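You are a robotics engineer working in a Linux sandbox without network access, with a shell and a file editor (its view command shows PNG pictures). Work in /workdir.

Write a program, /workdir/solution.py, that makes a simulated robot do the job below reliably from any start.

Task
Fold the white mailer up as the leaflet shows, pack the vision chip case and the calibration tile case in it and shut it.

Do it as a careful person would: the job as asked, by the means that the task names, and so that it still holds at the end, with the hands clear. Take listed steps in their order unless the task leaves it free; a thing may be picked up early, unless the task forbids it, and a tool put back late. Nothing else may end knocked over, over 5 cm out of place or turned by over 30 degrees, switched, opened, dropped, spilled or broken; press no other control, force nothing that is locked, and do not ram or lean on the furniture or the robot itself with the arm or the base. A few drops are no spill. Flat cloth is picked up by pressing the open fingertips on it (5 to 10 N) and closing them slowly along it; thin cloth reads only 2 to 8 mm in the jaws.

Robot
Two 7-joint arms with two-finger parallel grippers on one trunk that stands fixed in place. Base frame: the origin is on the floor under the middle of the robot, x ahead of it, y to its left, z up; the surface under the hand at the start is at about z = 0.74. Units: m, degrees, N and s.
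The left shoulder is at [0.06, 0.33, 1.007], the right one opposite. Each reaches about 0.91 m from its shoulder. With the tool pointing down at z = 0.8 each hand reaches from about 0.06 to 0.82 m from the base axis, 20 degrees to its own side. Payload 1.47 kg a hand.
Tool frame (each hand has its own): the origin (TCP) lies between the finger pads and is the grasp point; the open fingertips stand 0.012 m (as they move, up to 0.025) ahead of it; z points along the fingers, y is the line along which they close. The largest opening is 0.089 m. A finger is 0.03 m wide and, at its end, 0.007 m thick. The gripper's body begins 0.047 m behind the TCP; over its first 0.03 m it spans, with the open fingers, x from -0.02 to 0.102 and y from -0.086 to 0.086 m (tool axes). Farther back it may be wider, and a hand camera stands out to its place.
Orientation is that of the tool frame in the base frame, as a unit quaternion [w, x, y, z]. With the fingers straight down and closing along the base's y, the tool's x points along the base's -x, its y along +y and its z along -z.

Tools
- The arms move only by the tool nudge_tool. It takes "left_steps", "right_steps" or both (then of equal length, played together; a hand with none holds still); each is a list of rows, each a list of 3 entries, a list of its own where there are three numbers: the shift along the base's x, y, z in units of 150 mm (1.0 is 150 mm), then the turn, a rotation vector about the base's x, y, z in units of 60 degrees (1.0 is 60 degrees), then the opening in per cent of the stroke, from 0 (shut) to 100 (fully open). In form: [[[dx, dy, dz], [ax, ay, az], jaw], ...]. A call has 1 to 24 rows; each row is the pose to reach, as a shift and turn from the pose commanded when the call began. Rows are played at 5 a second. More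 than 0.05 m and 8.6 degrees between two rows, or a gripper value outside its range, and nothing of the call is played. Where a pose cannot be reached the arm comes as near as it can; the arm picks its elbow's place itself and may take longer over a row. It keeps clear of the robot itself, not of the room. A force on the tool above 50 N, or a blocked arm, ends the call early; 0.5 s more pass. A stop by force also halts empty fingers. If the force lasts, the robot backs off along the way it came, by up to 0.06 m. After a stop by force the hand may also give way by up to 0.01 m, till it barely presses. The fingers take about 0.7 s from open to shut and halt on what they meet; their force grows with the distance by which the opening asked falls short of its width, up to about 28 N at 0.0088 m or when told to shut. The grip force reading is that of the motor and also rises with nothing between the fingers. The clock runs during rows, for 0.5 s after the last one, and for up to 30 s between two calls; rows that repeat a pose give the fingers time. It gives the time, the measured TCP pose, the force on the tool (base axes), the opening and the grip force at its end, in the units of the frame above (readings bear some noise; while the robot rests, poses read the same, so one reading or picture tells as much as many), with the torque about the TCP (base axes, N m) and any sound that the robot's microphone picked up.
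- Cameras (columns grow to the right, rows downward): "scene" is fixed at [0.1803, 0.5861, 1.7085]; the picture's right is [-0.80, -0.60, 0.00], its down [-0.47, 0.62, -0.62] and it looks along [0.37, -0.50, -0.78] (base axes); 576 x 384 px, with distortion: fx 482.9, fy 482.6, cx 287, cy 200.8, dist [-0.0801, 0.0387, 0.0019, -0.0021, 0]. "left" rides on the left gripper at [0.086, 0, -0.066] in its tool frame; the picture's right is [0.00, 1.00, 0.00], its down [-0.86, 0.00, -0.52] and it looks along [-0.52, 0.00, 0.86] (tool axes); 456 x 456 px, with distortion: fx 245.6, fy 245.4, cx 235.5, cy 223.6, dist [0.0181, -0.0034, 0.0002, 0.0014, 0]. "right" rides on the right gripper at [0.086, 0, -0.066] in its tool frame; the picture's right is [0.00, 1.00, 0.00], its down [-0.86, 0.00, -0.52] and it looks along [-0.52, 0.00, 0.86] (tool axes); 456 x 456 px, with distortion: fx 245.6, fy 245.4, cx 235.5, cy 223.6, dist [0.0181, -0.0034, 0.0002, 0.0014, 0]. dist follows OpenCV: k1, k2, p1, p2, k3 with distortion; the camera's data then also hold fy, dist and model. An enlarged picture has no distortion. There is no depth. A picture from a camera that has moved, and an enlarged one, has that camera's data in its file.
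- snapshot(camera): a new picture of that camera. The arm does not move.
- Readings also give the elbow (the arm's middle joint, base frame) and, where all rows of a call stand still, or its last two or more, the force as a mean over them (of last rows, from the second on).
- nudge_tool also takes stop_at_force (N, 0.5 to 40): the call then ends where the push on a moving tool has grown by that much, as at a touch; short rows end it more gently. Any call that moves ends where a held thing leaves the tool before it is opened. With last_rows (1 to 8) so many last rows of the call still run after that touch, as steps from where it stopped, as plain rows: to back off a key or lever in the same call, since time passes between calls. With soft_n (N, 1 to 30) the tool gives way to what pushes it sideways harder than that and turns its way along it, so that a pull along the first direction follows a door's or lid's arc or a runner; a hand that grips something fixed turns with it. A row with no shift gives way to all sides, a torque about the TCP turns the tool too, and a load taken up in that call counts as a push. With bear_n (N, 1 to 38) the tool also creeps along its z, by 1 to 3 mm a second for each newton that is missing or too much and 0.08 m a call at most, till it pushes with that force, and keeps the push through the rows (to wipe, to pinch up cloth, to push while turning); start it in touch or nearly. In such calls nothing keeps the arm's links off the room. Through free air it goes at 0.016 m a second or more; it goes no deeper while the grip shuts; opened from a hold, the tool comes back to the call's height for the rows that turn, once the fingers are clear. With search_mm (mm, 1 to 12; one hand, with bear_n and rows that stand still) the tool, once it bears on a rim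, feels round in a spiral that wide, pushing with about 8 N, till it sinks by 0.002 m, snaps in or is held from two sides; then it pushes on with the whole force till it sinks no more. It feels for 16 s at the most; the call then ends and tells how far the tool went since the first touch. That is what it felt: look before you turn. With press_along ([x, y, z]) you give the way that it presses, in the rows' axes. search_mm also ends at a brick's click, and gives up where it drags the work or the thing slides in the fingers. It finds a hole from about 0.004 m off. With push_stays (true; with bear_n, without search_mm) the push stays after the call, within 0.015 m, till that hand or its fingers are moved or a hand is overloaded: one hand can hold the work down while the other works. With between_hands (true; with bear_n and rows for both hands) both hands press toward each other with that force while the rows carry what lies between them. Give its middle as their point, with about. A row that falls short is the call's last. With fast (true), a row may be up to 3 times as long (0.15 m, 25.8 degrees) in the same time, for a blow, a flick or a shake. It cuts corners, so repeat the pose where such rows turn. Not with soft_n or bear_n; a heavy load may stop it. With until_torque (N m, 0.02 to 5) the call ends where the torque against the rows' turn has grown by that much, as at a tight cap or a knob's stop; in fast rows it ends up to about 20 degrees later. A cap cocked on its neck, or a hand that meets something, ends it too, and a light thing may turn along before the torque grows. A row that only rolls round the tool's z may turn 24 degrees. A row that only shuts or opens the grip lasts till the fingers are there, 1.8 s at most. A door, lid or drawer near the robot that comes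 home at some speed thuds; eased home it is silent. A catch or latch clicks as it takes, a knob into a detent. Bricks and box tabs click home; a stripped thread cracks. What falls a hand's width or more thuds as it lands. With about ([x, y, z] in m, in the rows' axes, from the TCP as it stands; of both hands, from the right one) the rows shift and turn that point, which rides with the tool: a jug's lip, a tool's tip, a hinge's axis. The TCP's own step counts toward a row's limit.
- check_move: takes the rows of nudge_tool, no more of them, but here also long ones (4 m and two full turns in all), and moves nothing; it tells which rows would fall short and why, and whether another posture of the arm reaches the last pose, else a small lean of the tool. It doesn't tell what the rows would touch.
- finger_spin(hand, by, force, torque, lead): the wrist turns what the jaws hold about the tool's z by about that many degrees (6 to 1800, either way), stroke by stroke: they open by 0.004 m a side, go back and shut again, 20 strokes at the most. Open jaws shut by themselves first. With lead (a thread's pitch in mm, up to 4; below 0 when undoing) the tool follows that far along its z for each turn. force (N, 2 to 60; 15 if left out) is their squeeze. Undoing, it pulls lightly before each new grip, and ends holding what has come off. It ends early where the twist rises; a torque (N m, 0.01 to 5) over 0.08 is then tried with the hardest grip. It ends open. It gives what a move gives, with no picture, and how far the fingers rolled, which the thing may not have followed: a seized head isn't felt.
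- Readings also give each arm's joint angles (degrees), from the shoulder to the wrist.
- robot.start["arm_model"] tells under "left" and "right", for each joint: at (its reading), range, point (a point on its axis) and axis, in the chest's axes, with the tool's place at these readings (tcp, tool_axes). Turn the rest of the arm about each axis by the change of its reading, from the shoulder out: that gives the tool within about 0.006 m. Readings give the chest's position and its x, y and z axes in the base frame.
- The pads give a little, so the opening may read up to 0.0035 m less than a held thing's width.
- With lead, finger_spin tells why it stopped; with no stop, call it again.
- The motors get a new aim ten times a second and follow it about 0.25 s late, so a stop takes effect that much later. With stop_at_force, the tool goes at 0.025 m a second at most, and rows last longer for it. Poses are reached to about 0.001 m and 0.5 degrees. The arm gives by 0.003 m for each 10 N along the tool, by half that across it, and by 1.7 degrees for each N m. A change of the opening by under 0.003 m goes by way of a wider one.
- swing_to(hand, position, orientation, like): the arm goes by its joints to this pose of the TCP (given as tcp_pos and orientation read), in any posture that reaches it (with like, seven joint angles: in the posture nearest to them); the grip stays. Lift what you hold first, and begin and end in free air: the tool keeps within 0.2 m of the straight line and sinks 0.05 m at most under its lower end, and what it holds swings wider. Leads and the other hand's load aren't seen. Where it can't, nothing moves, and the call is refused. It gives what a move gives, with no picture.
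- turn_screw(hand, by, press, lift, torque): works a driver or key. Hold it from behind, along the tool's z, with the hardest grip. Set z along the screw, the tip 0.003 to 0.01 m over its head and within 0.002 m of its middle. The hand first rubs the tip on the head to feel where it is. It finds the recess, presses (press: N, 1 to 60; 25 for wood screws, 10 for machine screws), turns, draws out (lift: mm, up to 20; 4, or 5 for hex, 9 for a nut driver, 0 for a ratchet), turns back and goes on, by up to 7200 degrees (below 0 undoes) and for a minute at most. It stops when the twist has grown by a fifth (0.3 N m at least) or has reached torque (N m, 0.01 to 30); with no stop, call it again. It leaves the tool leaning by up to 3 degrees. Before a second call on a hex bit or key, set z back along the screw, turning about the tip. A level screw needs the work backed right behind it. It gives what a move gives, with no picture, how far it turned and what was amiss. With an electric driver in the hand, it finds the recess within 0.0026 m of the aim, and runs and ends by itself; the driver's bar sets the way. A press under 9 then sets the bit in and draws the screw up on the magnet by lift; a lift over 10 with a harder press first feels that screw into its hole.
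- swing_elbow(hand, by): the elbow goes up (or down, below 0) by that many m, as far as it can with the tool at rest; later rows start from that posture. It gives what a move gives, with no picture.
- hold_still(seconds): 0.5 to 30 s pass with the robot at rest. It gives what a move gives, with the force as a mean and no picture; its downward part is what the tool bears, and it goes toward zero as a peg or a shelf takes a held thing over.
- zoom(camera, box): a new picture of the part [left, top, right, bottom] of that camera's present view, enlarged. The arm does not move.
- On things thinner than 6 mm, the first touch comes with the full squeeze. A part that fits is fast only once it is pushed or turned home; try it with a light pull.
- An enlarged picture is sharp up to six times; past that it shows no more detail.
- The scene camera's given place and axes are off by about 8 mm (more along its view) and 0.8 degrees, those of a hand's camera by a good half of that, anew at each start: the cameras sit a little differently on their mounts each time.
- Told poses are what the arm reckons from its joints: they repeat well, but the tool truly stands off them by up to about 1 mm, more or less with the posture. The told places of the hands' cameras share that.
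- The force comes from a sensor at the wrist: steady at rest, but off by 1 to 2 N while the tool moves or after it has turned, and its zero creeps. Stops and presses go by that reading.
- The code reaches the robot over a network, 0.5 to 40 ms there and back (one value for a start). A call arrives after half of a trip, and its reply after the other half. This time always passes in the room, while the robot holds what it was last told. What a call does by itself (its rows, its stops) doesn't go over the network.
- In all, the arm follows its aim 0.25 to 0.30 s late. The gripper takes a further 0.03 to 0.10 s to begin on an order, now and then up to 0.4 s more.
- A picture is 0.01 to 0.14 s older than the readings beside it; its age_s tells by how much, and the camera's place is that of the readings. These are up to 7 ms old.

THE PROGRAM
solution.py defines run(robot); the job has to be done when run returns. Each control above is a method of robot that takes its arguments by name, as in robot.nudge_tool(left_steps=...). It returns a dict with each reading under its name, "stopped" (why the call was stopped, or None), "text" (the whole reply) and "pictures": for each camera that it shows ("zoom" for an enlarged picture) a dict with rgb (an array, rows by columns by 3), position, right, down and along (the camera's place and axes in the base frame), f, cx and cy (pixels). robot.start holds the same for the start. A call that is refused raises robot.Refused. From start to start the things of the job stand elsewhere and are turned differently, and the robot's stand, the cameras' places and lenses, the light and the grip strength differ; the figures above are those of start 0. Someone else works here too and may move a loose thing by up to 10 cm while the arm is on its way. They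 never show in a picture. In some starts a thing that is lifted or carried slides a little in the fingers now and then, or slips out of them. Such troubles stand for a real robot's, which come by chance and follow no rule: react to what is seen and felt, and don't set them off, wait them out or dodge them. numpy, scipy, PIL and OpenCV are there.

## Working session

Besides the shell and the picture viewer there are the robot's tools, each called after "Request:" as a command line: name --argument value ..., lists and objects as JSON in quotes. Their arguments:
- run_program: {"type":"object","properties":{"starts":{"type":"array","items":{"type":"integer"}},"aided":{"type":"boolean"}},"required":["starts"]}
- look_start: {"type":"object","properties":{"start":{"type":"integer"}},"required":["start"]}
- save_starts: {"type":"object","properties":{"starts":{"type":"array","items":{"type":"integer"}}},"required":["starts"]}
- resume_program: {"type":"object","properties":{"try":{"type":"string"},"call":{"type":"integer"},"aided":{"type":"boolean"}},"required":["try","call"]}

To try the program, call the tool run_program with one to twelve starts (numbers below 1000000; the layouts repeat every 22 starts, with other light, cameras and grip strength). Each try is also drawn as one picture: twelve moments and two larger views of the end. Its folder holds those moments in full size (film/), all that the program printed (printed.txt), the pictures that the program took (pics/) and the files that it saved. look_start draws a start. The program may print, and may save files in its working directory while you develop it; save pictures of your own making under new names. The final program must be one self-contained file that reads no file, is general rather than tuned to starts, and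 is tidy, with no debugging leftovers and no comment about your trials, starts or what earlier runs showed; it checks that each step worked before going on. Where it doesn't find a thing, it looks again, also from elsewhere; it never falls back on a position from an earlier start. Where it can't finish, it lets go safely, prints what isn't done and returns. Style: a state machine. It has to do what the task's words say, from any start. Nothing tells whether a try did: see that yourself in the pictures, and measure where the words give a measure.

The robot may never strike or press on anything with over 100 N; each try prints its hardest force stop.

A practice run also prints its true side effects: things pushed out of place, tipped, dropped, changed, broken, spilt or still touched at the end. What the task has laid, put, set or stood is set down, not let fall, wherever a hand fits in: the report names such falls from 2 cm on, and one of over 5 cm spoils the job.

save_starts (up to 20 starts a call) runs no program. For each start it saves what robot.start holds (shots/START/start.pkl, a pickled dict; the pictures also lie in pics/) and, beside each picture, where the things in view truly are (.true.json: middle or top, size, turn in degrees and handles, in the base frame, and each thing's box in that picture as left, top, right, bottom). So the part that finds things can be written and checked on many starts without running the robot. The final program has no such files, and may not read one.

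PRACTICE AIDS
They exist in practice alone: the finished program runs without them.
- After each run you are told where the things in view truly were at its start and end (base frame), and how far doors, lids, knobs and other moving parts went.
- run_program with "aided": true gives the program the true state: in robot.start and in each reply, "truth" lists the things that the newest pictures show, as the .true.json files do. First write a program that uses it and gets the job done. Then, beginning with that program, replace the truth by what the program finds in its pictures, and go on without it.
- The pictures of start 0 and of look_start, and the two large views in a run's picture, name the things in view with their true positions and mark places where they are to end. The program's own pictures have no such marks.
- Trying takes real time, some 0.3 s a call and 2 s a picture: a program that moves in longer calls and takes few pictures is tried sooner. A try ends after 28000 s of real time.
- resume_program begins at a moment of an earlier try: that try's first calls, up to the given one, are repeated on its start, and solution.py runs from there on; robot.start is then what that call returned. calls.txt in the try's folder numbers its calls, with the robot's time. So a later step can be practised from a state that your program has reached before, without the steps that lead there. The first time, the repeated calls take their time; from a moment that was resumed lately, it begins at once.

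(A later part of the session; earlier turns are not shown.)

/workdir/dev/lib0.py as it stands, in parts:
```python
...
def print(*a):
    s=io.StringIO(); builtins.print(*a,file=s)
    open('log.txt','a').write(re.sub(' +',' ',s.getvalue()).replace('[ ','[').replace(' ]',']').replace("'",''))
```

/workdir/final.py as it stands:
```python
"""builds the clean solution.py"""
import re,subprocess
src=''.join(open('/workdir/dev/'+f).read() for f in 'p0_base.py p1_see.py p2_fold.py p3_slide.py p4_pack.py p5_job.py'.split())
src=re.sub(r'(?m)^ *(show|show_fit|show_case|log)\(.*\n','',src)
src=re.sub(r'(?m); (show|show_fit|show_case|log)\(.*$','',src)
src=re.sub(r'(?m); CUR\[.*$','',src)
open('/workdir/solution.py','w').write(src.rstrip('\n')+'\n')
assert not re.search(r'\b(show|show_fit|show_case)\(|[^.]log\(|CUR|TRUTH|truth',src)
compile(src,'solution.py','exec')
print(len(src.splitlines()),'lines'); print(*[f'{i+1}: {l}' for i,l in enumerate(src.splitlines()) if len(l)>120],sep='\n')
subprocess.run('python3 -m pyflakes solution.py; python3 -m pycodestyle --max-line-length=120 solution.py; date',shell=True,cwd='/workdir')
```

```bash
cd /workdir; grep -vE "^ (j|press)" runs/057_start24/log.txt | cut -c1-170 | awk 'NR<14 || /look|==|!|TROUBLE/'
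```

```text
== raise the front wall 2.0 1.0
hold 221.5 l[-38 11 8] F[-0.3 -3.2 22] r[65 -74 110]w34 F[0.1 -0 -0.1] @413,21,-84 back=70 front=79 lfe=-5 rfe=-5
edge 223.4 l[-38 11 8] F[-0.3 -3.3 22] r[65 -67 53]w34 F[0.2 0.1 -0.2] @413,21,-84 
140 226.5 l[-38 11 8] F[-0.3 -3 21.5] r[64 -10 41]w34 F[-0.9 -2.4 3.6] @413,21,-84 front=137
162 239.4 l[-38 8 8] F[0.3 1.6 19.2] r[63 -13 26]w36 F[1.7 -6.4 6.2] @420,22,-81 front=146 lfe=-28 rfe=-28
rest 241.4 l[-38 8 8] F[0 1.5 19.1] r[61 -65 96]w34 F[0 0.2 0] @420,22,-81 front=87 lfe=-13 rfe=-13
 look8 252.0 [418.1 21.7 -80.9] err [-0.9 -0.3 0.1] mis0.005 back=71/69 front=88/87
pinch 262.3 l[-217 -10 130] F[1.2 0.8 -0.4] r[39 -60 32]w3 F[0 0 0.3] @419,22,-81 front=89
hold 265.2 l[-216 -12 129] F[1.2 0.9 -0.2] r[39 -60 31]w3 F[2.1 -2.7 10.1] @492,21,-90 
 look9 271.4 [491.3 20.7 -90] err [-0.7 -0.3 0] mis0.005 back=69/68 front=87/87
== fold the left ears in -6.0 6.0
pinch 281.7 l[-216 -12 130] F[0.9 1 -0.5] r[38 -61 32]w3 F[-0.1 0.2 0.2] @493,20,-90 back=68
hold 282.6 l[-216 -12 130] F[0.9 1 -0.3] r[38 -60 32]w3 F[2.1 -2.5 11.1] @492,20,-90 
 look10 315.2 [490.1 18.8 -90.1] err [-0.9 -0.2 -0.1] mis0.002 back=70/69 front=88/87 lfe=88/91 lbe=80/81
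== fold the right ears in -15.0 6.0
 look11 361.6 [489.1 20.6 -90.1] err [-0.9 -0.4 -0.1] mis0.001 back=69/68 front=89/87 rfe=93/90 rbe=83/82
== raise the right side wall -3.0 -5.0
 look12 393.1 [488.4 20.4 -89.8] err [-1.6 -0.6 0.2] mis0.001 back=67/66 ro=48/45
== roll the right inner wall in -2.0 -2.0
 ! 431.2 [heard: click, click]
 look13 452.8 [483.6 16.3 -89.8] err [-2.4 0.3 0.2] mis0.002 back=91/90 ro=89/90 rt=90/94 ri=90/86
```

```bash
cd /workdir; mkdir -p bak/dev_057; cp dev/p*.py dev/dbg.py bak/dev_057/; python3 final.py; grep -nE "#|\"\"\"" solution.py | cut -c1-140; python3 - <<'E'
import ast,re
s=open('/workdir/solution.py').read(); t=ast.parse(s)
names=[n.name for n in ast.walk(t) if isinstance(n,(ast.FunctionDef,ast.ClassDef))]+[x.id for n in ast.walk(t) if isinstance(n,ast.Assign) for tt in n.targets for x in ast.walk(tt) if isinstance(x,ast.Name)]
print('unused:',{n for n in names if len(re.findall(r'\b'+n+r'\b',s))<2})
E
```

```text
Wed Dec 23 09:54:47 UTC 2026
1373 lines

1:"""Folds a roll-end mailer from its flat blank, packs two cases in it and shuts it.
5:"""
16:# ---------------------------------------------------------------- geometry
23:GIVE = 0.42  # how far an arm gives for each N
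70:    """The tool pointing straight down, with its camera on the side of this heading."""
75:    """How far the fingertips stand ahead of the TCP: they swing on 55 mm links."""
80:    """The pose with the middle of the fingertips, or one pad's end (finger = +-1), at a point."""
85:    """A place and heading on the table."""
101:        """A tip_pose given for the right half of this frame, mirrored for the left."""
108:    """A step did not work."""
111:# ---------------------------------------------------------------- arms
119:    """A tool's lean from the vertical, its bearing from the shoulder and its camera's turn from that."""
126:    """The pose between two others on the way that never turns the camera past the shoulder, where the wrist ends."""
132:    """The joint angles that reach a pose with the elbow straight up."""
152:    """Moves the hands through poses and keeps track of what was last commanded."""
175:        """Whether an upper arm has rolled, so that its elbow leans out into the room or toward the other arm."""
186:        """Takes a hand through free air to a pose, and its arm to the posture with the elbow up."""
200:        """Turns a hand where it has room, and raises the elbow, which leans outward in a long turn."""
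209:        """Plays the hands' paths together, in rows of at most this step and turn.
212:        """
267:# ---------------------------------------------------------------- the mailer's shape
274:    """Each panel of the flat blank: its parent, a point and the direction of its crease, its outline."""
319:    """The corners of each panel's white face toward an eye, with the creases bent as the state has them."""
335:# ---------------------------------------------------------------- seeing
337:# A "state" is a dict of what is known: the table's edge, a thing's place, its creases, the cameras' mounts.
339:SCALES = [(4, 4.0), (4, 1.5), (2, 1.2)]  # by how much a picture is shrunk and then blurred
340:FREE_DEPTH = 450.0  # of the table in front of the leaflet
349:    """A hand camera's picture, with its pixels told apart by how their colour differs from the table's."""
366:        speck = 2 * round(1500 / (self.position[2] - TABLE_Z + 40)) + 1  # pixels; wider than the tile's white squares
372:        rims = [dark[0] & (blur(chequer, speck / 2) > limit) for limit in (0.2, 0.08, 0.02)]  # for a tile in shadow
377:        """The pixels that the gripper does not hide."""
388:        """The camera's place and axes, corrected for how it sits on its mount."""
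398:        """Where the rays of these pixels come down to a height over the table."""
404:        """How much of each pixel these convex shapes cover."""
414:    """Fits a model to what is seen of a thing: per view, the pixels that show it and those that can tell."""
432:        """The wrong pixels on and near the model, as a share of its own."""
441:        """Gauss-Newton steps on the blurred difference, from coarse to fine."""
461:    """The x of the table's near edge."""
484:    """The mailer with the state's creases, wherever it lies and however it is turned."""
497:    """Where a case lies, if this view shows it."""
516:    """A pose from which a hand looks down and across the table."""
521:    """Looks with the hand cameras and keeps the state."""
536:        """Finds the table's edge, the blank and how the cameras sit, from views that are shifted ahead by so much."""
551:        """Brings the mailer's place and these creases up to date; tells whether the views show it."""
573:        """Looks for a case from one place after another."""
585:# ---------------------------------------------------------------- folding
588:    """(outward, up) from a crease to a point on the outside of a panel that is raised by an angle."""
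593:    """The same for the end of a tilted pad that reaches in under the panel's edge by a depth."""
614:    """The hand movements that fold the mailer, which lies in self.box."""
624:        """Brings the hands to the middle, where they have room to turn, and the elbows up."""
637:        """Lowers a hand from just above something until it presses straight down on it with this force."""
654:        """Leads the open fingers over a panel, feeling their way, and shuts them on it."""
664:        """Takes holding hands off the mailer."""
670:        """Opens a hand a little and draws it away (backed or lifted) from wherever a step has left it."""
678:        """Takes a hand up and outward, over the height of the open lid."""
683:    # Holds, which last until let_go
686:        """A pinch on the front wall, which may tip the mailer up about its back edge."""
691:        """A point by the open lid, which stands in line with the back wall at this angle."""
696:        """Takes the mailer by its front wall, slides it to a goal and holds it down."""
704:        """Takes the open lid by its root and holds it, and with it the back wall, upright."""
717:        """Sets a hand behind the back wall, so that the mailer cannot slide away."""
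724:    # Folds, in the order of the leaflet
727:        """Levers the blank up by its overhanging front to get a finger under the lid, then swings that over."""
756:        """Hooks a finger under the overhanging front wall and lays it far enough over to stay upright."""
773:        for angle in (145, 149, *sweep(152, 161, 1.5)):  # one by one, as the ears now bear on the side walls
780:        """Folds in the front (end = -1) or back (+1) ear of one side."""
796:        """Tips the mailer up to get a finger under a side wall, and creases that so that it stays half up."""
813:        """Raises a side wall and rolls its inner wall over the ears; tells whether its tabs clicked home.
816:        """
831:            """One finger rolls the inner wall over by this angle while the other keeps the outer wall up.
834:            """
866:        """Creases the tuck flap no further than needed: its spring will keep the lid shut."""
879:        """Pushes a wing round with the back of a finger and then squeezes it toward the lid."""
901:        """The rear fingertip on the outside of the lid, when that is turned down by an angle."""
906:        """Takes the lid and its tuck flap between the open fingers and leads the flap in behind the front wall."""
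925:        """Holds the lid down until its crease has set."""
933:# ---------------------------------------------------------------- sliding the flat blank
935:REACH = 705.0  # from the shoulder, with the tool upright
936:# Opposite places on the blank's rim where two pairs of shut fingertips have it fast between them.
946:    """The blank's places on the way from one to another, as it turns about its middle."""
956:    """A hold for the two hands and the stroke with it that brings the blank nearest to its goal."""
974:    """Sets the fingertips on the table at opposite places of the blank and takes it along between them."""
993:    """Lays the shut fingertips on a thing and draws it over what it lies on."""
1005:    """Drags a thing with the hand stretched out as far as it takes."""
1011:# ---------------------------------------------------------------- the cases
1014:    """Picks up and sets down the cases, each with the hand on its own side."""
1050:        """Lowers the held case until it stands, and lets go of it."""
1081:        """Drags a case that lies in or by the mailer, where the open fingers have no room, to a place."""
1086:# ---------------------------------------------------------------- the job
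1088:FOLDING_Y, SHUTTING_Y = 20.0, 150.0  # the lid is worked on farther left, where the right forearm has room
1091:Stage = namedtuple("Stage", "name act done creases")  # creases: those to measure afterward, with their likely angles
1096:    """A state machine that takes the stages in turn and leaves each only when a check shows that it is done.
1103:    """
1156:    # The states
1170:        """Gets both hands clear, the one that holds the mailer last; a move that fails does not hold up the next."""
1203:    # What the states and stages share
1229:        """Measures the mailer from above, with the other hand and from its new place if need be."""
1246:        """Where the mailer is worked on once its front wall is up."""
1253:    # The stages
1272:        """Brings the blank to the table's edge, with its front wall jutting out toward the robot."""
1339:        """Whether the case lies on the mailer's floor, clear of where the lid's flaps go."""
1364:        """Whether the lid lies flat on the walls, as a low look from the side shows it."""
unused: set()
python3.13: No module named pyflakes
python3.13: No module named pycodestyle
```

Request:
run_program --starts '[20,21,68,71,73,78,79,81,84,85]'

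```text
start 20: the program ran to its end; ended at 837 s after 392 calls; force stops 0; side effects: none; picture: runs/058_start20/film.png
truly, at the start (base frame, m): white mailer middle [0.576, 0.098, 0.741], turned -74.0 degrees; vision chip case middle [0.783, 0.389, 0.749], turned 148.0 degrees; white mailer inside top [0.58, 0.099, 0.743], turned -74.0 degrees; calibration tile case middle [0.72, -0.244, 0.749], turned 116.0 degrees
truly, at the end (base frame, m): white mailer left wall top middle [0.557, 0.251, 0.802], turned to 90.9 degrees (shut 90.0, open 0.0); white mailer left lid wing middle [0.558, 0.243, 0.778], turned to 89.0 degrees (shut 90.0, open 0.0); white mailer left outer wall middle [0.557, 0.254, 0.772], turned to 89.5 degrees (shut 90.0, open 0.0); white mailer left inner wall middle [0.557, 0.247, 0.772], turned to 88.4 degrees (shut 90.0, open 0.0); white mailer lid middle [0.558, 0.151, 0.8], turned to 91.7 degrees (shut 90.0, open 0.0); white mailer front wall middle [0.498, 0.151, 0.772], turned to 89.7 degrees (shut 90.0, open 0.0); white mailer tuck flap middle [0.501, 0.151, 0.771], turned to 87.8 degrees (shut 90.0, open 0.0); white mailer back wall middle [0.616, 0.15, 0.772], turned to 90.6 degrees (shut 90.0, open 0.0); white mailer right wall top middle [0.556, 0.05, 0.802], turned to 92.1 degrees (shut 90.0, open 0.0); white mailer right lid wing middle [0.557, 0.058, 0.778], turned to 89.1 degrees (shut 90.0, open 0.0); white mailer right inner wall middle [0.556, 0.054, 0.772], turned to 87.3 degrees (shut 90.0, open 0.0); white mailer right outer wall middle [0.556, 0.047, 0.772], turned to 89.6 degrees (shut 90.0, open 0.0)
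truly, parts that move: white mailer left wall top turns from 90 (shut) to 0 (open) degrees: 0 at the start, 0 to 99 on the way, 90.9 at the end; white mailer left inner wall turns from 90 (shut) to 0 (open) degrees: 0 at the start, 0 to 109.6 on the way, 88.4 at the end; white mailer left outer wall turns from 90 (shut) to 0 (open) degrees: -0 at the start, -0 to 90.4 on the way, 89.5 at the end; white mailer left front ear turns from 90 (shut) to 0 (open) degrees: -0 at the start, -40.9 to 160.2 on the way, 89.5 at the end; white mailer left back ear turns from 90 (shut) to 0 (open) degrees: 0 at the start, 0 to 143.2 on the way, 89.5 at the end; white mailer front wall turns from 90 (shut) to 0 (open) degrees: 0 at the start, -8.5 to 150 on the way, 89.7 at the end; white mailer right inner wall turns from 90 (shut) to 0 (open) degrees: 0 at the start, 0 to 107.7 on the way, 87.3 at the end; white mailer back wall turns from 90 (shut) to 0 (open) degrees: -0 at the start, -4.7 to 133.3 on the way, 90.6 at the end
The mailer is folded, packed and shut.

start 21: the program ran to its end; ended at 813 s after 388 calls; force stops 1, the hardest at 50 N; side effects: none; picture: runs/058_start21/film.png
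truly, at the start (base frame, m): white mailer middle [0.513, 0.042, 0.741], turned -50.0 degrees; vision chip case middle [0.48, 0.334, 0.749], turned -117.0 degrees; white mailer inside top [0.516, 0.044, 0.743], turned -50.0 degrees; calibration tile case middle [0.506, -0.321, 0.749], turned -132.0 degrees; white mailer right front ear middle [0.526, -0.112, 0.741], turned to -0.0 degrees (shut 90.0, open 0.0); white mailer left wall top middle [0.405, 0.171, 0.741], turned to 0.0 degrees (shut 90.0, open 0.0); white mailer left outer wall middle [0.427, 0.145, 0.741], turned to -0.0 degrees (shut 90.0, open 0.0); white mailer left inner wall middle [0.384, 0.196, 0.741], turned to 0.0 degrees (shut 90.0, open 0.0); white mailer left back ear middle [0.5, 0.195, 0.741], turned to 0.0 degrees (shut 90.0, open 0.0); white mailer left front ear middle [0.364, 0.082, 0.741], turned to -0.0 degrees (shut 90.0, open 0.0); white mailer front wall middle [0.444, -0.015, 0.741], turned to 0.0 degrees (shut 90.0, open 0.0); white mailer left lid wing middle [0.577, 0.244, 0.741], turned to 0.0 degrees (shut 90.0, open 0.0); white mailer right outer wall middle [0.599, -0.061, 0.741], turned to -0.0 degrees (shut 90.0, open 0.0); white mailer back wall middle [0.582, 0.099, 0.741], turned to -0.0 degrees (shut 90.0, open 0.0); white mailer right wall top middle [0.62, -0.087, 0.741], turned to 0.0 degrees (shut 90.0, open 0.0); white mailer right inner wall middle [0.642, -0.113, 0.741], turned to 0.0 degrees (shut 90.0, open 0.0)
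truly, at the end (base frame, m): white mailer left wall top middle [0.499, 0.25, 0.803], turned to 90.3 degrees (shut 90.0, open 0.0); white mailer left lid wing middle [0.499, 0.242, 0.778], turned to 89.4 degrees (shut 90.0, open 0.0); white mailer left outer wall middle [0.499, 0.253, 0.772], turned to 89.5 degrees (shut 90.0, open 0.0); white mailer left inner wall middle [0.499, 0.246, 0.772], turned to 89.1 degrees (shut 90.0, open 0.0); white mailer lid middle [0.498, 0.149, 0.8], turned to 91.1 degrees (shut 90.0, open 0.0); white mailer back wall middle [0.556, 0.149, 0.772], turned to 91.2 degrees (shut 90.0, open 0.0); white mailer front wall middle [0.438, 0.15, 0.772], turned to 89.1 degrees (shut 90.0, open 0.0); white mailer tuck flap middle [0.441, 0.15, 0.771], turned to 88.5 degrees (shut 90.0, open 0.0); white mailer right wall top middle [0.497, 0.049, 0.802], turned to 92.6 degrees (shut 90.0, open 0.0); white mailer right lid wing middle [0.497, 0.057, 0.778], turned to 89.1 degrees (shut 90.0, open 0.0); white mailer right inner wall middle [0.497, 0.053, 0.772], turned to 86.7 degrees (shut 90.0, open 0.0); white mailer right outer wall middle [0.497, 0.046, 0.772], turned to 89.6 degrees (shut 90.0, open 0.0)
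truly, parts that move: white mailer right front ear turns from 90 (shut) to 0 (open) degrees: -0 at the start, -67.1 to 160.6 on the way, 89.5 at the end; white mailer left wall top turns from 90 (shut) to 0 (open) degrees: 0 at the start, -0.1 to 98.5 on the way, 90.3 at the end; white mailer left outer wall turns from 90 (shut) to 0 (open) degrees: -0 at the start, -0 to 90.4 on the way, 89.5 at the end; white mailer left inner wall turns from 90 (shut) to 0 (open) degrees: 0 at the start, -0.1 to 111.1 on the way, 89.1 at the end; white mailer left back ear turns from 90 (shut) to 0 (open) degrees: 0 at the start, 0 to 143.2 on the way, 89.5 at the end; white mailer left front ear turns from 90 (shut) to 0 (open) degrees: -0 at the start, -67.1 to 159.9 on the way, 89.5 at the end; white mailer front wall turns from 90 (shut) to 0 (open) degrees: 0 at the start, -9.5 to 157.6 on the way, 89.1 at the end; white mailer left lid wing turns from 90 (shut) to 0 (open) degrees: 0 at the start, -0.5 to 153.7 on the way, 89.4 at the end
Trying to raise the front wall: a move was stopped in row 1 (left hand): the force on the tool passed its limit at 50 N (the readings are from after the stop); the commanded pose is now the measured one
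Trying to raise the front wall: it is not done yet
The mailer is folded, packed and shut.

start 68: the program ran to its end; ended at 776 s after 361 calls; force stops 0; side effects: none; picture: runs/058_start68/film.png
truly, at the start (base frame, m): white mailer middle [0.432, 0.032, 0.741], turned -91.0 degrees; vision chip case middle [0.533, 0.439, 0.749], turned -28.0 degrees; white mailer inside top [0.436, 0.032, 0.743], turned -91.0 degrees; calibration tile case middle [0.56, -0.304, 0.749], turned -4.0 degrees; white mailer right wall top middle [0.429, -0.136, 0.741], turned to 0.0 degrees (shut 90.0, open 0.0); white mailer right inner wall middle [0.428, -0.169, 0.741], turned to 0.0 degrees (shut 90.0, open 0.0); white mailer right outer wall middle [0.43, -0.102, 0.741], turned to -0.0 degrees (shut 90.0, open 0.0); white mailer right back ear middle [0.518, -0.096, 0.741], turned to 0.0 degrees (shut 90.0, open 0.0); white mailer right front ear middle [0.342, -0.092, 0.741], turned to -0.0 degrees (shut 90.0, open 0.0); white mailer left outer wall middle [0.435, 0.166, 0.741], turned to -0.0 degrees (shut 90.0, open 0.0); white mailer left wall top middle [0.435, 0.2, 0.741], turned to 0.0 degrees (shut 90.0, open 0.0); white mailer left inner wall middle [0.436, 0.233, 0.741], turned to 0.0 degrees (shut 90.0, open 0.0); white mailer left front ear middle [0.346, 0.16, 0.741], turned to -0.0 degrees (shut 90.0, open 0.0); white mailer right lid wing middle [0.608, -0.086, 0.741], turned to 0.0 degrees (shut 90.0, open 0.0); white mailer left back ear middle [0.523, 0.157, 0.741], turned to 0.0 degrees (shut 90.0, open 0.0); white mailer back wall middle [0.522, 0.031, 0.741], turned to -0.0 degrees (shut 90.0, open 0.0)
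truly, at the end (base frame, m): white mailer left wall top middle [0.491, 0.25, 0.802], turned to 92.3 degrees (shut 90.0, open 0.0); white mailer left lid wing middle [0.492, 0.241, 0.778], turned to 92.2 degrees (shut 90.0, open 0.0); white mailer left outer wall middle [0.491, 0.254, 0.772], turned to 89.6 degrees (shut 90.0, open 0.0); white mailer left inner wall middle [0.491, 0.247, 0.772], turned to 87.0 degrees (shut 90.0, open 0.0); white mailer lid middle [0.49, 0.15, 0.8], turned to 91.1 degrees (shut 90.0, open 0.0); white mailer back wall middle [0.548, 0.15, 0.772], turned to 91.2 degrees (shut 90.0, open 0.0); white mailer front wall middle [0.431, 0.151, 0.772], turned to 89.1 degrees (shut 90.0, open 0.0); white mailer tuck flap middle [0.434, 0.151, 0.771], turned to 88.5 degrees (shut 90.0, open 0.0); white mailer right wall top middle [0.489, 0.05, 0.802], turned to 92.9 degrees (shut 90.0, open 0.0); white mailer right lid wing middle [0.489, 0.058, 0.778], turned to 89.0 degrees (shut 90.0, open 0.0); white mailer right inner wall middle [0.489, 0.054, 0.772], turned to 86.4 degrees (shut 90.0, open 0.0); white mailer right outer wall middle [0.489, 0.047, 0.772], turned to 89.6 degrees (shut 90.0, open 0.0)
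truly, parts that move: white mailer right wall top turns from 90 (shut) to 0 (open) degrees: 0 at the start, 0 to 99.4 on the way, 92.9 at the end; white mailer right inner wall turns from 90 (shut) to 0 (open) degrees: 0 at the start, 0 to 105.3 on the way, 86.4 at the end; white mailer right outer wall turns from 90 (shut) to 0 (open) degrees: -0 at the start, -0 to 90.4 on the way, 89.6 at the end; white mailer right back ear turns from 90 (shut) to 0 (open) degrees: 0 at the start, 0 to 145 on the way, 89.5 at the end; white mailer right front ear turns from 90 (shut) to 0 (open) degrees: -0 at the start, -27.9 to 159.7 on the way, 89.5 at the end; white mailer left outer wall turns from 90 (shut) to 0 (open) degrees: -0 at the start, -0 to 90.4 on the way, 89.6 at the end; white mailer left wall top turns from 90 (shut) to 0 (open) degrees: 0 at the start, 0 to 99.3 on the way, 92.3 at the end; white mailer left inner wall turns from 90 (shut) to 0 (open) degrees: 0 at the start, 0 to 108.9 on the way, 87 at the end
The mailer is folded, packed and shut.

start 71: the program ran to its end; ended at 805 s after 377 calls; force stops 0; side effects: none; picture: runs/058_start71/film.png
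truly, at the start (base frame, m): white mailer middle [0.464, -0.024, 0.741], turned -66.0 degrees; vision chip case middle [0.493, 0.294, 0.749], turned -170.0 degrees; white mailer inside top [0.467, -0.023, 0.743], turned -66.0 degrees; calibration tile case middle [0.675, -0.269, 0.749], turned -24.0 degrees; white mailer left outer wall middle [0.41, 0.099, 0.741], turned to -0.0 degrees (shut 90.0, open 0.0); white mailer left wall top middle [0.396, 0.13, 0.741], turned to 0.0 degrees (shut 90.0, open 0.0); white mailer left back ear middle [0.494, 0.127, 0.741], turned to 0.0 degrees (shut 90.0, open 0.0); white mailer left inner wall middle [0.383, 0.16, 0.741], turned to 0.0 degrees (shut 90.0, open 0.0); white mailer right front ear middle [0.434, -0.175, 0.741], turned to -0.0 degrees (shut 90.0, open 0.0); white mailer right outer wall middle [0.518, -0.147, 0.741], turned to -0.0 degrees (shut 90.0, open 0.0); white mailer right wall top middle [0.531, -0.178, 0.741], turned to 0.0 degrees (shut 90.0, open 0.0); white mailer left front ear middle [0.332, 0.056, 0.741], turned to -0.0 degrees (shut 90.0, open 0.0); white mailer left lid wing middle [0.581, 0.152, 0.741], turned to 0.0 degrees (shut 90.0, open 0.0); white mailer right inner wall middle [0.545, -0.208, 0.741], turned to 0.0 degrees (shut 90.0, open 0.0); white mailer front wall middle [0.382, -0.06, 0.741], turned to 0.0 degrees (shut 90.0, open 0.0); white mailer back wall middle [0.546, 0.012, 0.741], turned to -0.0 degrees (shut 90.0, open 0.0)
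truly, at the end (base frame, m): white mailer left wall top middle [0.492, 0.254, 0.802], turned to 92.5 degrees (shut 90.0, open 0.0); white mailer left lid wing middle [0.493, 0.244, 0.778], turned to 92.2 degrees (shut 90.0, open 0.0); white mailer left outer wall middle [0.492, 0.257, 0.772], turned to 89.6 degrees (shut 90.0, open 0.0); white mailer left inner wall middle [0.492, 0.25, 0.772], turned to 86.8 degrees (shut 90.0, open 0.0); white mailer lid middle [0.494, 0.153, 0.8], turned to 91.2 degrees (shut 90.0, open 0.0); white mailer back wall middle [0.552, 0.154, 0.772], turned to 91.1 degrees (shut 90.0, open 0.0); white mailer front wall middle [0.434, 0.153, 0.772], turned to 89.2 degrees (shut 90.0, open 0.0); white mailer tuck flap middle [0.437, 0.153, 0.771], turned to 88.4 degrees (shut 90.0, open 0.0); white mailer right wall top middle [0.494, 0.053, 0.802], turned to 92.3 degrees (shut 90.0, open 0.0); white mailer right lid wing middle [0.495, 0.061, 0.778], turned to 89.0 degrees (shut 90.0, open 0.0); white mailer right inner wall middle [0.494, 0.057, 0.772], turned to 87.0 degrees (shut 90.0, open 0.0); white mailer right outer wall middle [0.494, 0.05, 0.772], turned to 89.6 degrees (shut 90.0, open 0.0)
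truly, parts that move: white mailer left outer wall turns from 90 (shut) to 0 (open) degrees: -0 at the start, -0 to 90.5 on the way, 89.6 at the end; white mailer left wall top turns from 90 (shut) to 0 (open) degrees: 0 at the start, -0.1 to 99.3 on the way, 92.5 at the end; white mailer left back ear turns from 90 (shut) to 0 (open) degrees: 0 at the start, 0 to 146.2 on the way, 89.5 at the end; white mailer left inner wall turns from 90 (shut) to 0 (open) degrees: 0 at the start, -0.1 to 109.8 on the way, 86.8 at the end; white mailer right front ear turns from 90 (shut) to 0 (open) degrees: -0 at the start, -25.3 to 162.6 on the way, 89.5 at the end; white mailer right outer wall turns from 90 (shut) to 0 (open) degrees: -0 at the start, -0 to 90.5 on the way, 89.6 at the end; white mailer right wall top turns from 90 (shut) to 0 (open) degrees: 0 at the start, 0 to 99.2 on the way, 92.3 at the end; white mailer left front ear turns from 90 (shut) to 0 (open) degrees: -0 at the start, -25.3 to 161.4 on the way, 89.5 at the end
The mailer is folded, packed and shut.

start 73: the program ran to its end; ended at 771 s after 355 calls; force stops 0; side effects: none; picture: runs/058_start73/film.png
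truly, at the start (base frame, m): white mailer middle [0.6, -0.083, 0.741], turned -47.0 degrees; vision chip case middle [0.606, 0.328, 0.749], turned 108.0 degrees; white mailer inside top [0.602, -0.08, 0.743], turned -47.0 degrees; calibration tile case middle [0.661, -0.372, 0.749], turned 113.0 degrees; white mailer left inner wall middle [0.462, 0.064, 0.741], turned to 0.0 degrees (shut 90.0, open 0.0); white mailer front wall middle [0.534, -0.144, 0.741], turned to 0.0 degrees (shut 90.0, open 0.0); white mailer left wall top middle [0.485, 0.04, 0.741], turned to 0.0 degrees (shut 90.0, open 0.0); white mailer left front ear middle [0.449, -0.051, 0.741], turned to -0.0 degrees (shut 90.0, open 0.0); white mailer left outer wall middle [0.508, 0.015, 0.741], turned to -0.0 degrees (shut 90.0, open 0.0); white mailer left back ear middle [0.578, 0.07, 0.741], turned to 0.0 degrees (shut 90.0, open 0.0); white mailer right front ear middle [0.621, -0.235, 0.741], turned to -0.0 degrees (shut 90.0, open 0.0); white mailer left lid wing middle [0.651, 0.123, 0.741], turned to 0.0 degrees (shut 90.0, open 0.0); white mailer right outer wall middle [0.691, -0.181, 0.741], turned to -0.0 degrees (shut 90.0, open 0.0); white mailer back wall middle [0.665, -0.022, 0.741], turned to -0.0 degrees (shut 90.0, open 0.0); white mailer right wall top middle [0.714, -0.205, 0.741], turned to 0.0 degrees (shut 90.0, open 0.0); white mailer lid middle [0.729, 0.038, 0.741], turned to -0.0 degrees (shut 90.0, open 0.0)
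truly, at the end (base frame, m): white mailer left wall top middle [0.492, 0.251, 0.802], turned to 92.4 degrees (shut 90.0, open 0.0); white mailer left lid wing middle [0.492, 0.242, 0.778], turned to 90.8 degrees (shut 90.0, open 0.0); white mailer left outer wall middle [0.492, 0.254, 0.772], turned to 89.6 degrees (shut 90.0, open 0.0); white mailer left inner wall middle [0.492, 0.247, 0.772], turned to 87.0 degrees (shut 90.0, open 0.0); white mailer lid middle [0.492, 0.15, 0.8], turned to 91.3 degrees (shut 90.0, open 0.0); white mailer back wall middle [0.55, 0.15, 0.772], turned to 91.1 degrees (shut 90.0, open 0.0); white mailer front wall middle [0.432, 0.151, 0.772], turned to 89.3 degrees (shut 90.0, open 0.0); white mailer tuck flap middle [0.435, 0.151, 0.771], turned to 88.3 degrees (shut 90.0, open 0.0); white mailer right wall top middle [0.491, 0.05, 0.802], turned to 93.0 degrees (shut 90.0, open 0.0); white mailer right lid wing middle [0.492, 0.058, 0.778], turned to 89.0 degrees (shut 90.0, open 0.0); white mailer right inner wall middle [0.491, 0.054, 0.772], turned to 86.3 degrees (shut 90.0, open 0.0); white mailer right outer wall middle [0.491, 0.047, 0.772], turned to 89.6 degrees (shut 90.0, open 0.0)
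truly, parts that move: white mailer left inner wall turns from 90 (shut) to 0 (open) degrees: 0 at the start, 0 to 107.9 on the way, 87 at the end; white mailer front wall turns from 90 (shut) to 0 (open) degrees: 0 at the start, -9 to 148 on the way, 89.3 at the end; white mailer left wall top turns from 90 (shut) to 0 (open) degrees: 0 at the start, 0 to 99.4 on the way, 92.4 at the end; white mailer left front ear turns from 90 (shut) to 0 (open) degrees: -0 at the start, -32.5 to 160.8 on the way, 89.5 at the end; white mailer left outer wall turns from 90 (shut) to 0 (open) degrees: -0 at the start, -0 to 90.4 on the way, 89.6 at the end; white mailer left back ear turns from 90 (shut) to 0 (open) degrees: 0 at the start, 0 to 144.7 on the way, 89.5 at the end; white mailer right front ear turns from 90 (shut) to 0 (open) degrees: -0 at the start, -32.5 to 160.3 on the way, 89.5 at the end; white mailer left lid wing turns from 90 (shut) to 0 (open) degrees: 0 at the start, -0.2 to 155.1 on the way, 90.8 at the end
The mailer is folded, packed and shut.

start 78: the program ran to its end; ended at 775 s after 363 calls; force stops 0; side effects: none; picture: runs/058_start78/film.png
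truly, at the start (base frame, m): white mailer middle [0.563, 0.063, 0.741], turned -139.0 degrees; vision chip case middle [0.475, 0.256, 0.749], turned -148.0 degrees; white mailer inside top [0.565, 0.06, 0.743], turned -139.0 degrees; calibration tile case middle [0.646, -0.391, 0.749], turned 97.0 degrees; white mailer right inner wall middle [0.411, -0.068, 0.741], turned to 0.0 degrees (shut 90.0, open 0.0); white mailer right wall top middle [0.436, -0.046, 0.741], turned to 0.0 degrees (shut 90.0, open 0.0); white mailer right back ear middle [0.525, -0.086, 0.741], turned to 0.0 degrees (shut 90.0, open 0.0); white mailer right outer wall middle [0.461, -0.024, 0.741], turned to -0.0 degrees (shut 90.0, open 0.0); white mailer front wall middle [0.504, 0.131, 0.741], turned to 0.0 degrees (shut 90.0, open 0.0); white mailer right lid wing middle [0.593, -0.146, 0.741], turned to 0.0 degrees (shut 90.0, open 0.0); white mailer right front ear middle [0.41, 0.048, 0.741], turned to -0.0 degrees (shut 90.0, open 0.0); white mailer left front ear middle [0.6, 0.213, 0.741], turned to -0.0 degrees (shut 90.0, open 0.0); white mailer back wall middle [0.621, -0.004, 0.741], turned to -0.0 degrees (shut 90.0, open 0.0); white mailer lid middle [0.679, -0.071, 0.741], turned to -0.0 degrees (shut 90.0, open 0.0); white mailer left outer wall middle [0.664, 0.151, 0.741], turned to -0.0 degrees (shut 90.0, open 0.0); white mailer left wall top middle [0.69, 0.173, 0.741], turned to 0.0 degrees (shut 90.0, open 0.0)
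truly, at the end (base frame, m): white mailer left wall top middle [0.495, 0.252, 0.802], turned to 92.7 degrees (shut 90.0, open 0.0); white mailer left lid wing middle [0.496, 0.244, 0.778], turned to 90.4 degrees (shut 90.0, open 0.0); white mailer left outer wall middle [0.495, 0.255, 0.772], turned to 89.6 degrees (shut 90.0, open 0.0); white mailer left inner wall middle [0.495, 0.248, 0.772], turned to 86.6 degrees (shut 90.0, open 0.0); white mailer lid middle [0.497, 0.152, 0.8], turned to 91.6 degrees (shut 90.0, open 0.0); white mailer back wall middle [0.555, 0.153, 0.772], turned to 90.7 degrees (shut 90.0, open 0.0); white mailer front wall middle [0.437, 0.151, 0.772], turned to 89.7 degrees (shut 90.0, open 0.0); white mailer tuck flap middle [0.44, 0.151, 0.771], turned to 87.9 degrees (shut 90.0, open 0.0); white mailer right wall top middle [0.498, 0.052, 0.802], turned to 92.9 degrees (shut 90.0, open 0.0); white mailer right lid wing middle [0.499, 0.06, 0.778], turned to 89.0 degrees (shut 90.0, open 0.0); white mailer right inner wall middle [0.498, 0.056, 0.772], turned to 86.4 degrees (shut 90.0, open 0.0); white mailer right outer wall middle [0.498, 0.048, 0.772], turned to 89.6 degrees (shut 90.0, open 0.0)
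truly, parts that move: white mailer right inner wall turns from 90 (shut) to 0 (open) degrees: 0 at the start, 0 to 106.8 on the way, 86.4 at the end; white mailer right wall top turns from 90 (shut) to 0 (open) degrees: 0 at the start, 0 to 99 on the way, 92.9 at the end; white mailer right back ear turns from 90 (shut) to 0 (open) degrees: 0 at the start, 0 to 144.6 on the way, 89.5 at the end; white mailer right outer wall turns from 90 (shut) to 0 (open) degrees: -0 at the start, -0 to 90.4 on the way, 89.6 at the end; white mailer front wall turns from 90 (shut) to 0 (open) degrees: 0 at the start, -8.8 to 151.9 on the way, 89.7 at the end; white mailer right lid wing turns from 90 (shut) to 0 (open) degrees: 0 at the start, 0 to 152.9 on the way, 89 at the end; white mailer right front ear turns from 90 (shut) to 0 (open) degrees: -0 at the start, -47.9 to 161 on the way, 89.5 at the end; white mailer left front ear turns from 90 (shut) to 0 (open) degrees: -0 at the start, -47.9 to 162.4 on the way, 89.5 at the end
The mailer is folded, packed and shut.

start 79: the program ran to its end; ended at 792 s after 374 calls; force stops 0; side effects: none; picture: runs/058_start79/film.png
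truly, at the start (base frame, m): white mailer middle [0.614, -0.094, 0.741], turned 119.0 degrees; vision chip case middle [0.743, 0.283, 0.749], turned -111.0 degrees; white mailer inside top [0.61, -0.096, 0.743], turned 119.0 degrees; calibration tile case middle [0.454, -0.493, 0.749], turned -24.0 degrees; white mailer tuck flap middle [0.384, -0.221, 0.741], turned to -0.0 degrees (shut 90.0, open 0.0); white mailer left lid wing middle [0.513, -0.281, 0.741], turned to 0.0 degrees (shut 90.0, open 0.0); white mailer lid middle [0.458, -0.18, 0.741], turned to -0.0 degrees (shut 90.0, open 0.0); white mailer back wall middle [0.535, -0.138, 0.741], turned to -0.0 degrees (shut 90.0, open 0.0); white mailer left back ear middle [0.597, -0.248, 0.741], turned to 0.0 degrees (shut 90.0, open 0.0); white mailer right lid wing middle [0.402, -0.08, 0.741], turned to 0.0 degrees (shut 90.0, open 0.0); scrap tray middle [0.68, 0.815, 0.751], turned -90.0 degrees; white mailer right back ear middle [0.476, -0.027, 0.741], turned to 0.0 degrees (shut 90.0, open 0.0); white mailer left outer wall middle [0.678, -0.212, 0.741], turned to -0.0 degrees (shut 90.0, open 0.0); white mailer left wall top middle [0.695, -0.241, 0.741], turned to 0.0 degrees (shut 90.0, open 0.0); white mailer left inner wall middle [0.711, -0.271, 0.741], turned to 0.0 degrees (shut 90.0, open 0.0); white mailer right outer wall middle [0.549, 0.023, 0.741], turned to -0.0 degrees (shut 90.0, open 0.0)
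truly, at the end (base frame, m): white mailer left wall top middle [0.496, 0.252, 0.802], turned to 91.2 degrees (shut 90.0, open 0.0); white mailer left lid wing middle [0.496, 0.244, 0.778], turned to 89.0 degrees (shut 90.0, open 0.0); white mailer left outer wall middle [0.496, 0.255, 0.772], turned to 89.6 degrees (shut 90.0, open 0.0); white mailer left inner wall middle [0.496, 0.248, 0.772], turned to 88.1 degrees (shut 90.0, open 0.0); white mailer lid middle [0.495, 0.152, 0.8], turned to 91.1 degrees (shut 90.0, open 0.0); white mailer back wall middle [0.553, 0.151, 0.772], turned to 91.2 degrees (shut 90.0, open 0.0); white mailer front wall middle [0.436, 0.152, 0.772], turned to 89.1 degrees (shut 90.0, open 0.0); white mailer tuck flap middle [0.439, 0.152, 0.771], turned to 88.5 degrees (shut 90.0, open 0.0); white mailer right wall top middle [0.494, 0.051, 0.802], turned to 91.9 degrees (shut 90.0, open 0.0); white mailer right lid wing middle [0.495, 0.059, 0.778], turned to 89.0 degrees (shut 90.0, open 0.0); white mailer right inner wall middle [0.494, 0.055, 0.772], turned to 87.4 degrees (shut 90.0, open 0.0); white mailer right outer wall middle [0.494, 0.048, 0.772], turned to 89.6 degrees (shut 90.0, open 0.0)
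truly, parts that move: white mailer tuck flap turns from 90 (shut) to 0 (open) degrees: -0 at the start, -0.3 to 119.6 on the way, 88.5 at the end; white mailer left lid wing turns from 90 (shut) to 0 (open) degrees: 0 at the start, 0 to 152.4 on the way, 89 at the end; white mailer lid turns from 90 (shut) to 0 (open) degrees: -0 at the start, -3.5 to 91.1 on the way, 91.1 at the end; white mailer back wall turns from 90 (shut) to 0 (open) degrees: -0 at the start, -4.7 to 132.3 on the way, 91.2 at the end; white mailer left back ear turns from 90 (shut) to 0 (open) degrees: 0 at the start, 0 to 142 on the way, 89.5 at the end; white mailer right lid wing turns from 90 (shut) to 0 (open) degrees: 0 at the start, 0 to 150.4 on the way, 89 at the end; white mailer right back ear turns from 90 (shut) to 0 (open) degrees: 0 at the start, 0 to 145.8 on the way, 89.5 at the end; white mailer left outer wall turns from 90 (shut) to 0 (open) degrees: -0 at the start, -0 to 90.4 on the way, 89.6 at the end
The mailer is folded, packed and shut.

start 81: the program ran to its end; ended at 812 s after 381 calls; force stops 0; side effects: none; picture: runs/058_start81/film.png
truly, at the start (base frame, m): white mailer middle [0.44, 0.018, 0.741], turned -93.0 degrees; vision chip case middle [0.693, 0.212, 0.749], turned -129.0 degrees; white mailer inside top [0.444, 0.017, 0.743], turned -93.0 degrees; calibration tile case middle [0.658, -0.23, 0.749], turned -127.0 degrees; white mailer right inner wall middle [0.429, -0.183, 0.741], turned to 0.0 degrees (shut 90.0, open 0.0); white mailer right back ear middle [0.521, -0.113, 0.741], turned to 0.0 degrees (shut 90.0, open 0.0); white mailer right wall top middle [0.431, -0.15, 0.741], turned to 0.0 degrees (shut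 90.0, open 0.0); white mailer right lid wing middle [0.612, -0.106, 0.741], turned to 0.0 degrees (shut 90.0, open 0.0); white mailer right outer wall middle [0.433, -0.116, 0.741], turned to -0.0 degrees (shut 90.0, open 0.0); white mailer right front ear middle [0.345, -0.103, 0.741], turned to -0.0 degrees (shut 90.0, open 0.0); white mailer back wall middle [0.53, 0.013, 0.741], turned to -0.0 degrees (shut 90.0, open 0.0); white mailer lid middle [0.617, 0.008, 0.741], turned to -0.0 degrees (shut 90.0, open 0.0); white mailer tuck flap middle [0.702, 0.003, 0.741], turned to -0.0 degrees (shut 90.0, open 0.0); white mailer front wall middle [0.351, 0.023, 0.741], turned to 0.0 degrees (shut 90.0, open 0.0); leaflet middle [0.887, -0.019, 0.873], turned -97.0 degrees
truly, at the end (base frame, m): white mailer left wall top middle [0.496, 0.252, 0.802], turned to 92.1 degrees (shut 90.0, open 0.0); white mailer left lid wing middle [0.497, 0.243, 0.778], turned to 89.9 degrees (shut 90.0, open 0.0); white mailer left outer wall middle [0.496, 0.255, 0.772], turned to 89.6 degrees (shut 90.0, open 0.0); white mailer left inner wall middle [0.496, 0.248, 0.772], turned to 87.2 degrees (shut 90.0, open 0.0); white mailer lid middle [0.497, 0.151, 0.8], turned to 91.1 degrees (shut 90.0, open 0.0); white mailer back wall middle [0.555, 0.152, 0.772], turned to 91.2 degrees (shut 90.0, open 0.0); white mailer front wall middle [0.437, 0.151, 0.772], turned to 89.1 degrees (shut 90.0, open 0.0); white mailer tuck flap middle [0.44, 0.151, 0.771], turned to 88.5 degrees (shut 90.0, open 0.0); white mailer right wall top middle [0.497, 0.051, 0.802], turned to 92.1 degrees (shut 90.0, open 0.0); white mailer right lid wing middle [0.497, 0.06, 0.778], turned to 90.8 degrees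 (shut 90.0, open 0.0); white mailer right inner wall middle [0.497, 0.055, 0.772], turned to 87.2 degrees (shut 90.0, open 0.0); white mailer right outer wall middle [0.497, 0.048, 0.772], turned to 89.6 degrees (shut 90.0, open 0.0)
truly, parts that move: white mailer right inner wall turns from 90 (shut) to 0 (open) degrees: 0 at the start, 0 to 110 on the way, 87.2 at the end; white mailer right back ear turns from 90 (shut) to 0 (open) degrees: 0 at the start, 0 to 141.4 on the way, 89.5 at the end; white mailer right wall top turns from 90 (shut) to 0 (open) degrees: 0 at the start, 0 to 99.4 on the way, 92.1 at the end; white mailer right lid wing turns from 90 (shut) to 0 (open) degrees: 0 at the start, 0 to 154.3 on the way, 90.8 at the end; white mailer right outer wall turns from 90 (shut) to 0 (open) degrees: -0 at the start, -0 to 90.4 on the way, 89.6 at the end; white mailer right front ear turns from 90 (shut) to 0 (open) degrees: -0 at the start, -27.9 to 161.7 on the way, 89.5 at the end; white mailer back wall turns from 90 (shut) to 0 (open) degrees: -0 at the start, -5.2 to 132.9 on the way, 91.2 at the end; white mailer lid turns from 90 (shut) to 0 (open) degrees: -0 at the start, -3.7 to 91.1 on the way, 91.1 at the end
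The mailer is folded, packed and shut.

start 84: the program ran to its end; ended at 887 s after 406 calls; force stops 0; side effects: none; picture: runs/058_start84/film.png
truly, at the start (base frame, m): white mailer middle [0.666, -0.004, 0.741], turned 129.0 degrees; vision chip case middle [0.657, 0.337, 0.749], turned -90.0 degrees; white mailer inside top [0.663, -0.007, 0.743], turned 129.0 degrees; calibration tile case middle [0.827, -0.324, 0.749], turned 167.0 degrees; white mailer right inner wall middle [0.54, 0.152, 0.741], turned to 0.0 degrees (shut 90.0, open 0.0); white mailer right wall top middle [0.561, 0.126, 0.741], turned to 0.0 degrees (shut 90.0, open 0.0); white mailer right back ear middle [0.518, 0.038, 0.741], turned to 0.0 degrees (shut 90.0, open 0.0); white mailer right outer wall middle [0.582, 0.1, 0.741], turned to -0.0 degrees (shut 90.0, open 0.0); white mailer right lid wing middle [0.455, -0.027, 0.741], turned to 0.0 degrees (shut 90.0, open 0.0); white mailer right front ear middle [0.655, 0.149, 0.741], turned to -0.0 degrees (shut 90.0, open 0.0); white mailer back wall middle [0.596, -0.061, 0.741], turned to -0.0 degrees (shut 90.0, open 0.0); white mailer lid middle [0.527, -0.116, 0.741], turned to -0.0 degrees (shut 90.0, open 0.0); white mailer front wall middle [0.735, 0.051, 0.741], turned to 0.0 degrees (shut 90.0, open 0.0); white mailer tuck flap middle [0.462, -0.169, 0.741], turned to -0.0 degrees (shut 90.0, open 0.0)
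truly, at the end (base frame, m): white mailer left wall top middle [0.556, 0.252, 0.802], turned to 92.4 degrees (shut 90.0, open 0.0); white mailer left lid wing middle [0.556, 0.243, 0.778], turned to 90.4 degrees (shut 90.0, open 0.0); white mailer left outer wall middle [0.556, 0.255, 0.772], turned to 89.6 degrees (shut 90.0, open 0.0); white mailer left inner wall middle [0.556, 0.248, 0.772], turned to 87.0 degrees (shut 90.0, open 0.0); white mailer lid middle [0.556, 0.151, 0.8], turned to 91.1 degrees (shut 90.0, open 0.0); white mailer front wall middle [0.496, 0.151, 0.772], turned to 89.1 degrees (shut 90.0, open 0.0); white mailer back wall middle [0.614, 0.151, 0.772], turned to 91.2 degrees (shut 90.0, open 0.0); white mailer right wall top middle [0.556, 0.051, 0.802], turned to 92.2 degrees (shut 90.0, open 0.0); white mailer right lid wing middle [0.556, 0.059, 0.778], turned to 89.0 degrees (shut 90.0, open 0.0); white mailer right inner wall middle [0.556, 0.055, 0.772], turned to 87.1 degrees (shut 90.0, open 0.0); white mailer right outer wall middle [0.556, 0.048, 0.772], turned to 89.6 degrees (shut 90.0, open 0.0)
truly, parts that move: white mailer right inner wall turns from 90 (shut) to 0 (open) degrees: 0 at the start, 0 to 109.8 on the way, 87.1 at the end; white mailer right wall top turns from 90 (shut) to 0 (open) degrees: 0 at the start, 0 to 99.5 on the way, 92.2 at the end; white mailer right back ear turns from 90 (shut) to 0 (open) degrees: 0 at the start, 0 to 141.9 on the way, 89.5 at the end; white mailer right outer wall turns from 90 (shut) to 0 (open) degrees: -0 at the start, -0 to 90.4 on the way, 89.6 at the end; white mailer right lid wing turns from 90 (shut) to 0 (open) degrees: 0 at the start, 0 to 149 on the way, 89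 at the end; white mailer right front ear turns from 90 (shut) to 0 (open) degrees: -0 at the start, -28.4 to 160.3 on the way, 89.5 at the end; white mailer back wall turns from 90 (shut) to 0 (open) degrees: -0 at the start, -4.5 to 133.1 on the way, 91.2 at the end; white mailer lid turns from 90 (shut) to 0 (open) degrees: -0 at the start, -3.3 to 91.2 on the way, 91.1 at the end
The mailer is folded, packed and shut.

start 85: the program ran to its end; ended at 789 s after 363 calls; force stops 0; side effects: none; picture: runs/058_start85/film.png
truly, at the start (base frame, m): white mailer middle [0.571, -0.064, 0.741], turned 35.0 degrees; vision chip case middle [0.55, 0.365, 0.749], turned 10.0 degrees; white mailer inside top [0.569, -0.061, 0.743], turned 35.0 degrees; calibration tile case middle [0.568, -0.34, 0.749], turned -119.0 degrees; white mailer tuck flap middle [0.422, 0.151, 0.741], turned to -0.0 degrees (shut 90.0, open 0.0); white mailer left wall top middle [0.433, -0.159, 0.741], turned to 0.0 degrees (shut 90.0, open 0.0); white mailer lid middle [0.47, 0.082, 0.741], turned to -0.0 degrees (shut 90.0, open 0.0); white mailer left inner wall middle [0.405, -0.178, 0.741], turned to 0.0 degrees (shut 90.0, open 0.0); white mailer left outer wall middle [0.461, -0.14, 0.741], turned to -0.0 degrees (shut 90.0, open 0.0); white mailer left front ear middle [0.517, -0.208, 0.741], turned to -0.0 degrees (shut 90.0, open 0.0); white mailer left back ear middle [0.417, -0.063, 0.741], turned to 0.0 degrees (shut 90.0, open 0.0); white mailer right lid wing middle [0.564, 0.148, 0.741], turned to 0.0 degrees (shut 90.0, open 0.0); white mailer left lid wing middle [0.375, 0.018, 0.741], turned to 0.0 degrees (shut 90.0, open 0.0); white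 mailer back wall middle [0.52, 0.01, 0.741], turned to -0.0 degrees (shut 90.0, open 0.0); white mailer right back ear middle [0.625, 0.08, 0.741], turned to 0.0 degrees (shut 90.0, open 0.0); white mailer front wall middle [0.622, -0.138, 0.741], turned to 0.0 degrees (shut 90.0, open 0.0)
truly, at the end (base frame, m): white mailer left wall top middle [0.496, 0.249, 0.802], turned to 92.1 degrees (shut 90.0, open 0.0); white mailer left lid wing middle [0.496, 0.241, 0.778], turned to 89.0 degrees (shut 90.0, open 0.0); white mailer left outer wall middle [0.496, 0.252, 0.772], turned to 89.6 degrees (shut 90.0, open 0.0); white mailer left inner wall middle [0.496, 0.245, 0.772], turned to 87.2 degrees (shut 90.0, open 0.0); white mailer lid middle [0.496, 0.149, 0.8], turned to 91.1 degrees (shut 90.0, open 0.0); white mailer back wall middle [0.554, 0.149, 0.772], turned to 91.2 degrees (shut 90.0, open 0.0); white mailer front wall middle [0.436, 0.149, 0.772], turned to 89.1 degrees (shut 90.0, open 0.0); white mailer tuck flap middle [0.439, 0.149, 0.771], turned to 88.5 degrees (shut 90.0, open 0.0); white mailer right wall top middle [0.495, 0.048, 0.802], turned to 92.4 degrees (shut 90.0, open 0.0); white mailer right lid wing middle [0.496, 0.057, 0.778], turned to 90.3 degrees (shut 90.0, open 0.0); white mailer right inner wall middle [0.495, 0.052, 0.772], turned to 86.9 degrees (shut 90.0, open 0.0); white mailer right outer wall middle [0.495, 0.045, 0.772], turned to 89.6 degrees (shut 90.0, open 0.0)
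truly, parts that move: white mailer tuck flap turns from 90 (shut) to 0 (open) degrees: -0 at the start, -0.3 to 120.7 on the way, 88.5 at the end; white mailer left wall top turns from 90 (shut) to 0 (open) degrees: 0 at the start, -0.1 to 99.1 on the way, 92.1 at the end; white mailer lid turns from 90 (shut) to 0 (open) degrees: -0 at the start, -3.5 to 91.2 on the way, 91.1 at the end; white mailer left inner wall turns from 90 (shut) to 0 (open) degrees: 0 at the start, -0.1 to 110.5 on the way, 87.2 at the end; white mailer left outer wall turns from 90 (shut) to 0 (open) degrees: -0 at the start, -0 to 90.4 on the way, 89.6 at the end; white mailer left front ear turns from 90 (shut) to 0 (open) degrees: -0 at the start, -27.9 to 160.4 on the way, 89.5 at the end; white mailer left back ear turns from 90 (shut) to 0 (open) degrees: 0 at the start, 0 to 144.8 on the way, 89.5 at the end; white mailer right lid wing turns from 90 (shut) to 0 (open) degrees: 0 at the start, 0 to 153.4 on the way, 90.3 at the end
The mailer is folded, packed and shut.
```

```bash
cd /workdir; cp solution.py bak/solution_058.py; python3 - <<'E'
import glob,cv2,numpy as np
a=[];b=[]
for s in (20,21,68,71,73,78,79,81,84,85):
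    ps=sorted(glob.glob(f'runs/058_start{s}/pics/*.png'),key=lambda p:int(p.split('/')[-1].split('_')[0]))
    print(s,len(ps),[p.split('/')[-1] for p in ps[-4:]])
    for L,p in ((a,ps[-3]),(b,ps[-1])):
        im=cv2.resize(cv2.imread(p),(380,380)); cv2.putText(im,str(s),(5,22),0,.8,(0,255,255),2); L.append(im)
for n,L in (('packed058',a),('shut058',b)): cv2.imwrite(f'view/{n}.png',np.vstack([np.hstack(L[:5]),np.hstack(L[5:])]))
E
```

```text
20 39 ['392_left.png', '412_left.png', '437_left.png', '440_right.png']
21 36 ['390_left.png', '410_left.png', '434_left.png', '437_right.png']
68 36 ['364_left.png', '384_left.png', '405_left.png', '408_right.png']
71 37 ['378_left.png', '399_left.png', '420_left.png', '423_right.png']
73 35 ['358_left.png', '378_left.png', '400_left.png', '403_right.png']
78 36 ['365_left.png', '385_left.png', '407_left.png', '410_right.png']
79 36 ['375_left.png', '395_left.png', '419_left.png', '422_right.png']
81 39 ['382_left.png', '403_left.png', '426_left.png', '429_right.png']
84 40 ['406_left.png', '426_left.png', '452_left.png', '455_right.png']
85 34 ['365_left.png', '386_left.png', '409_left.png', '412_right.png']
```

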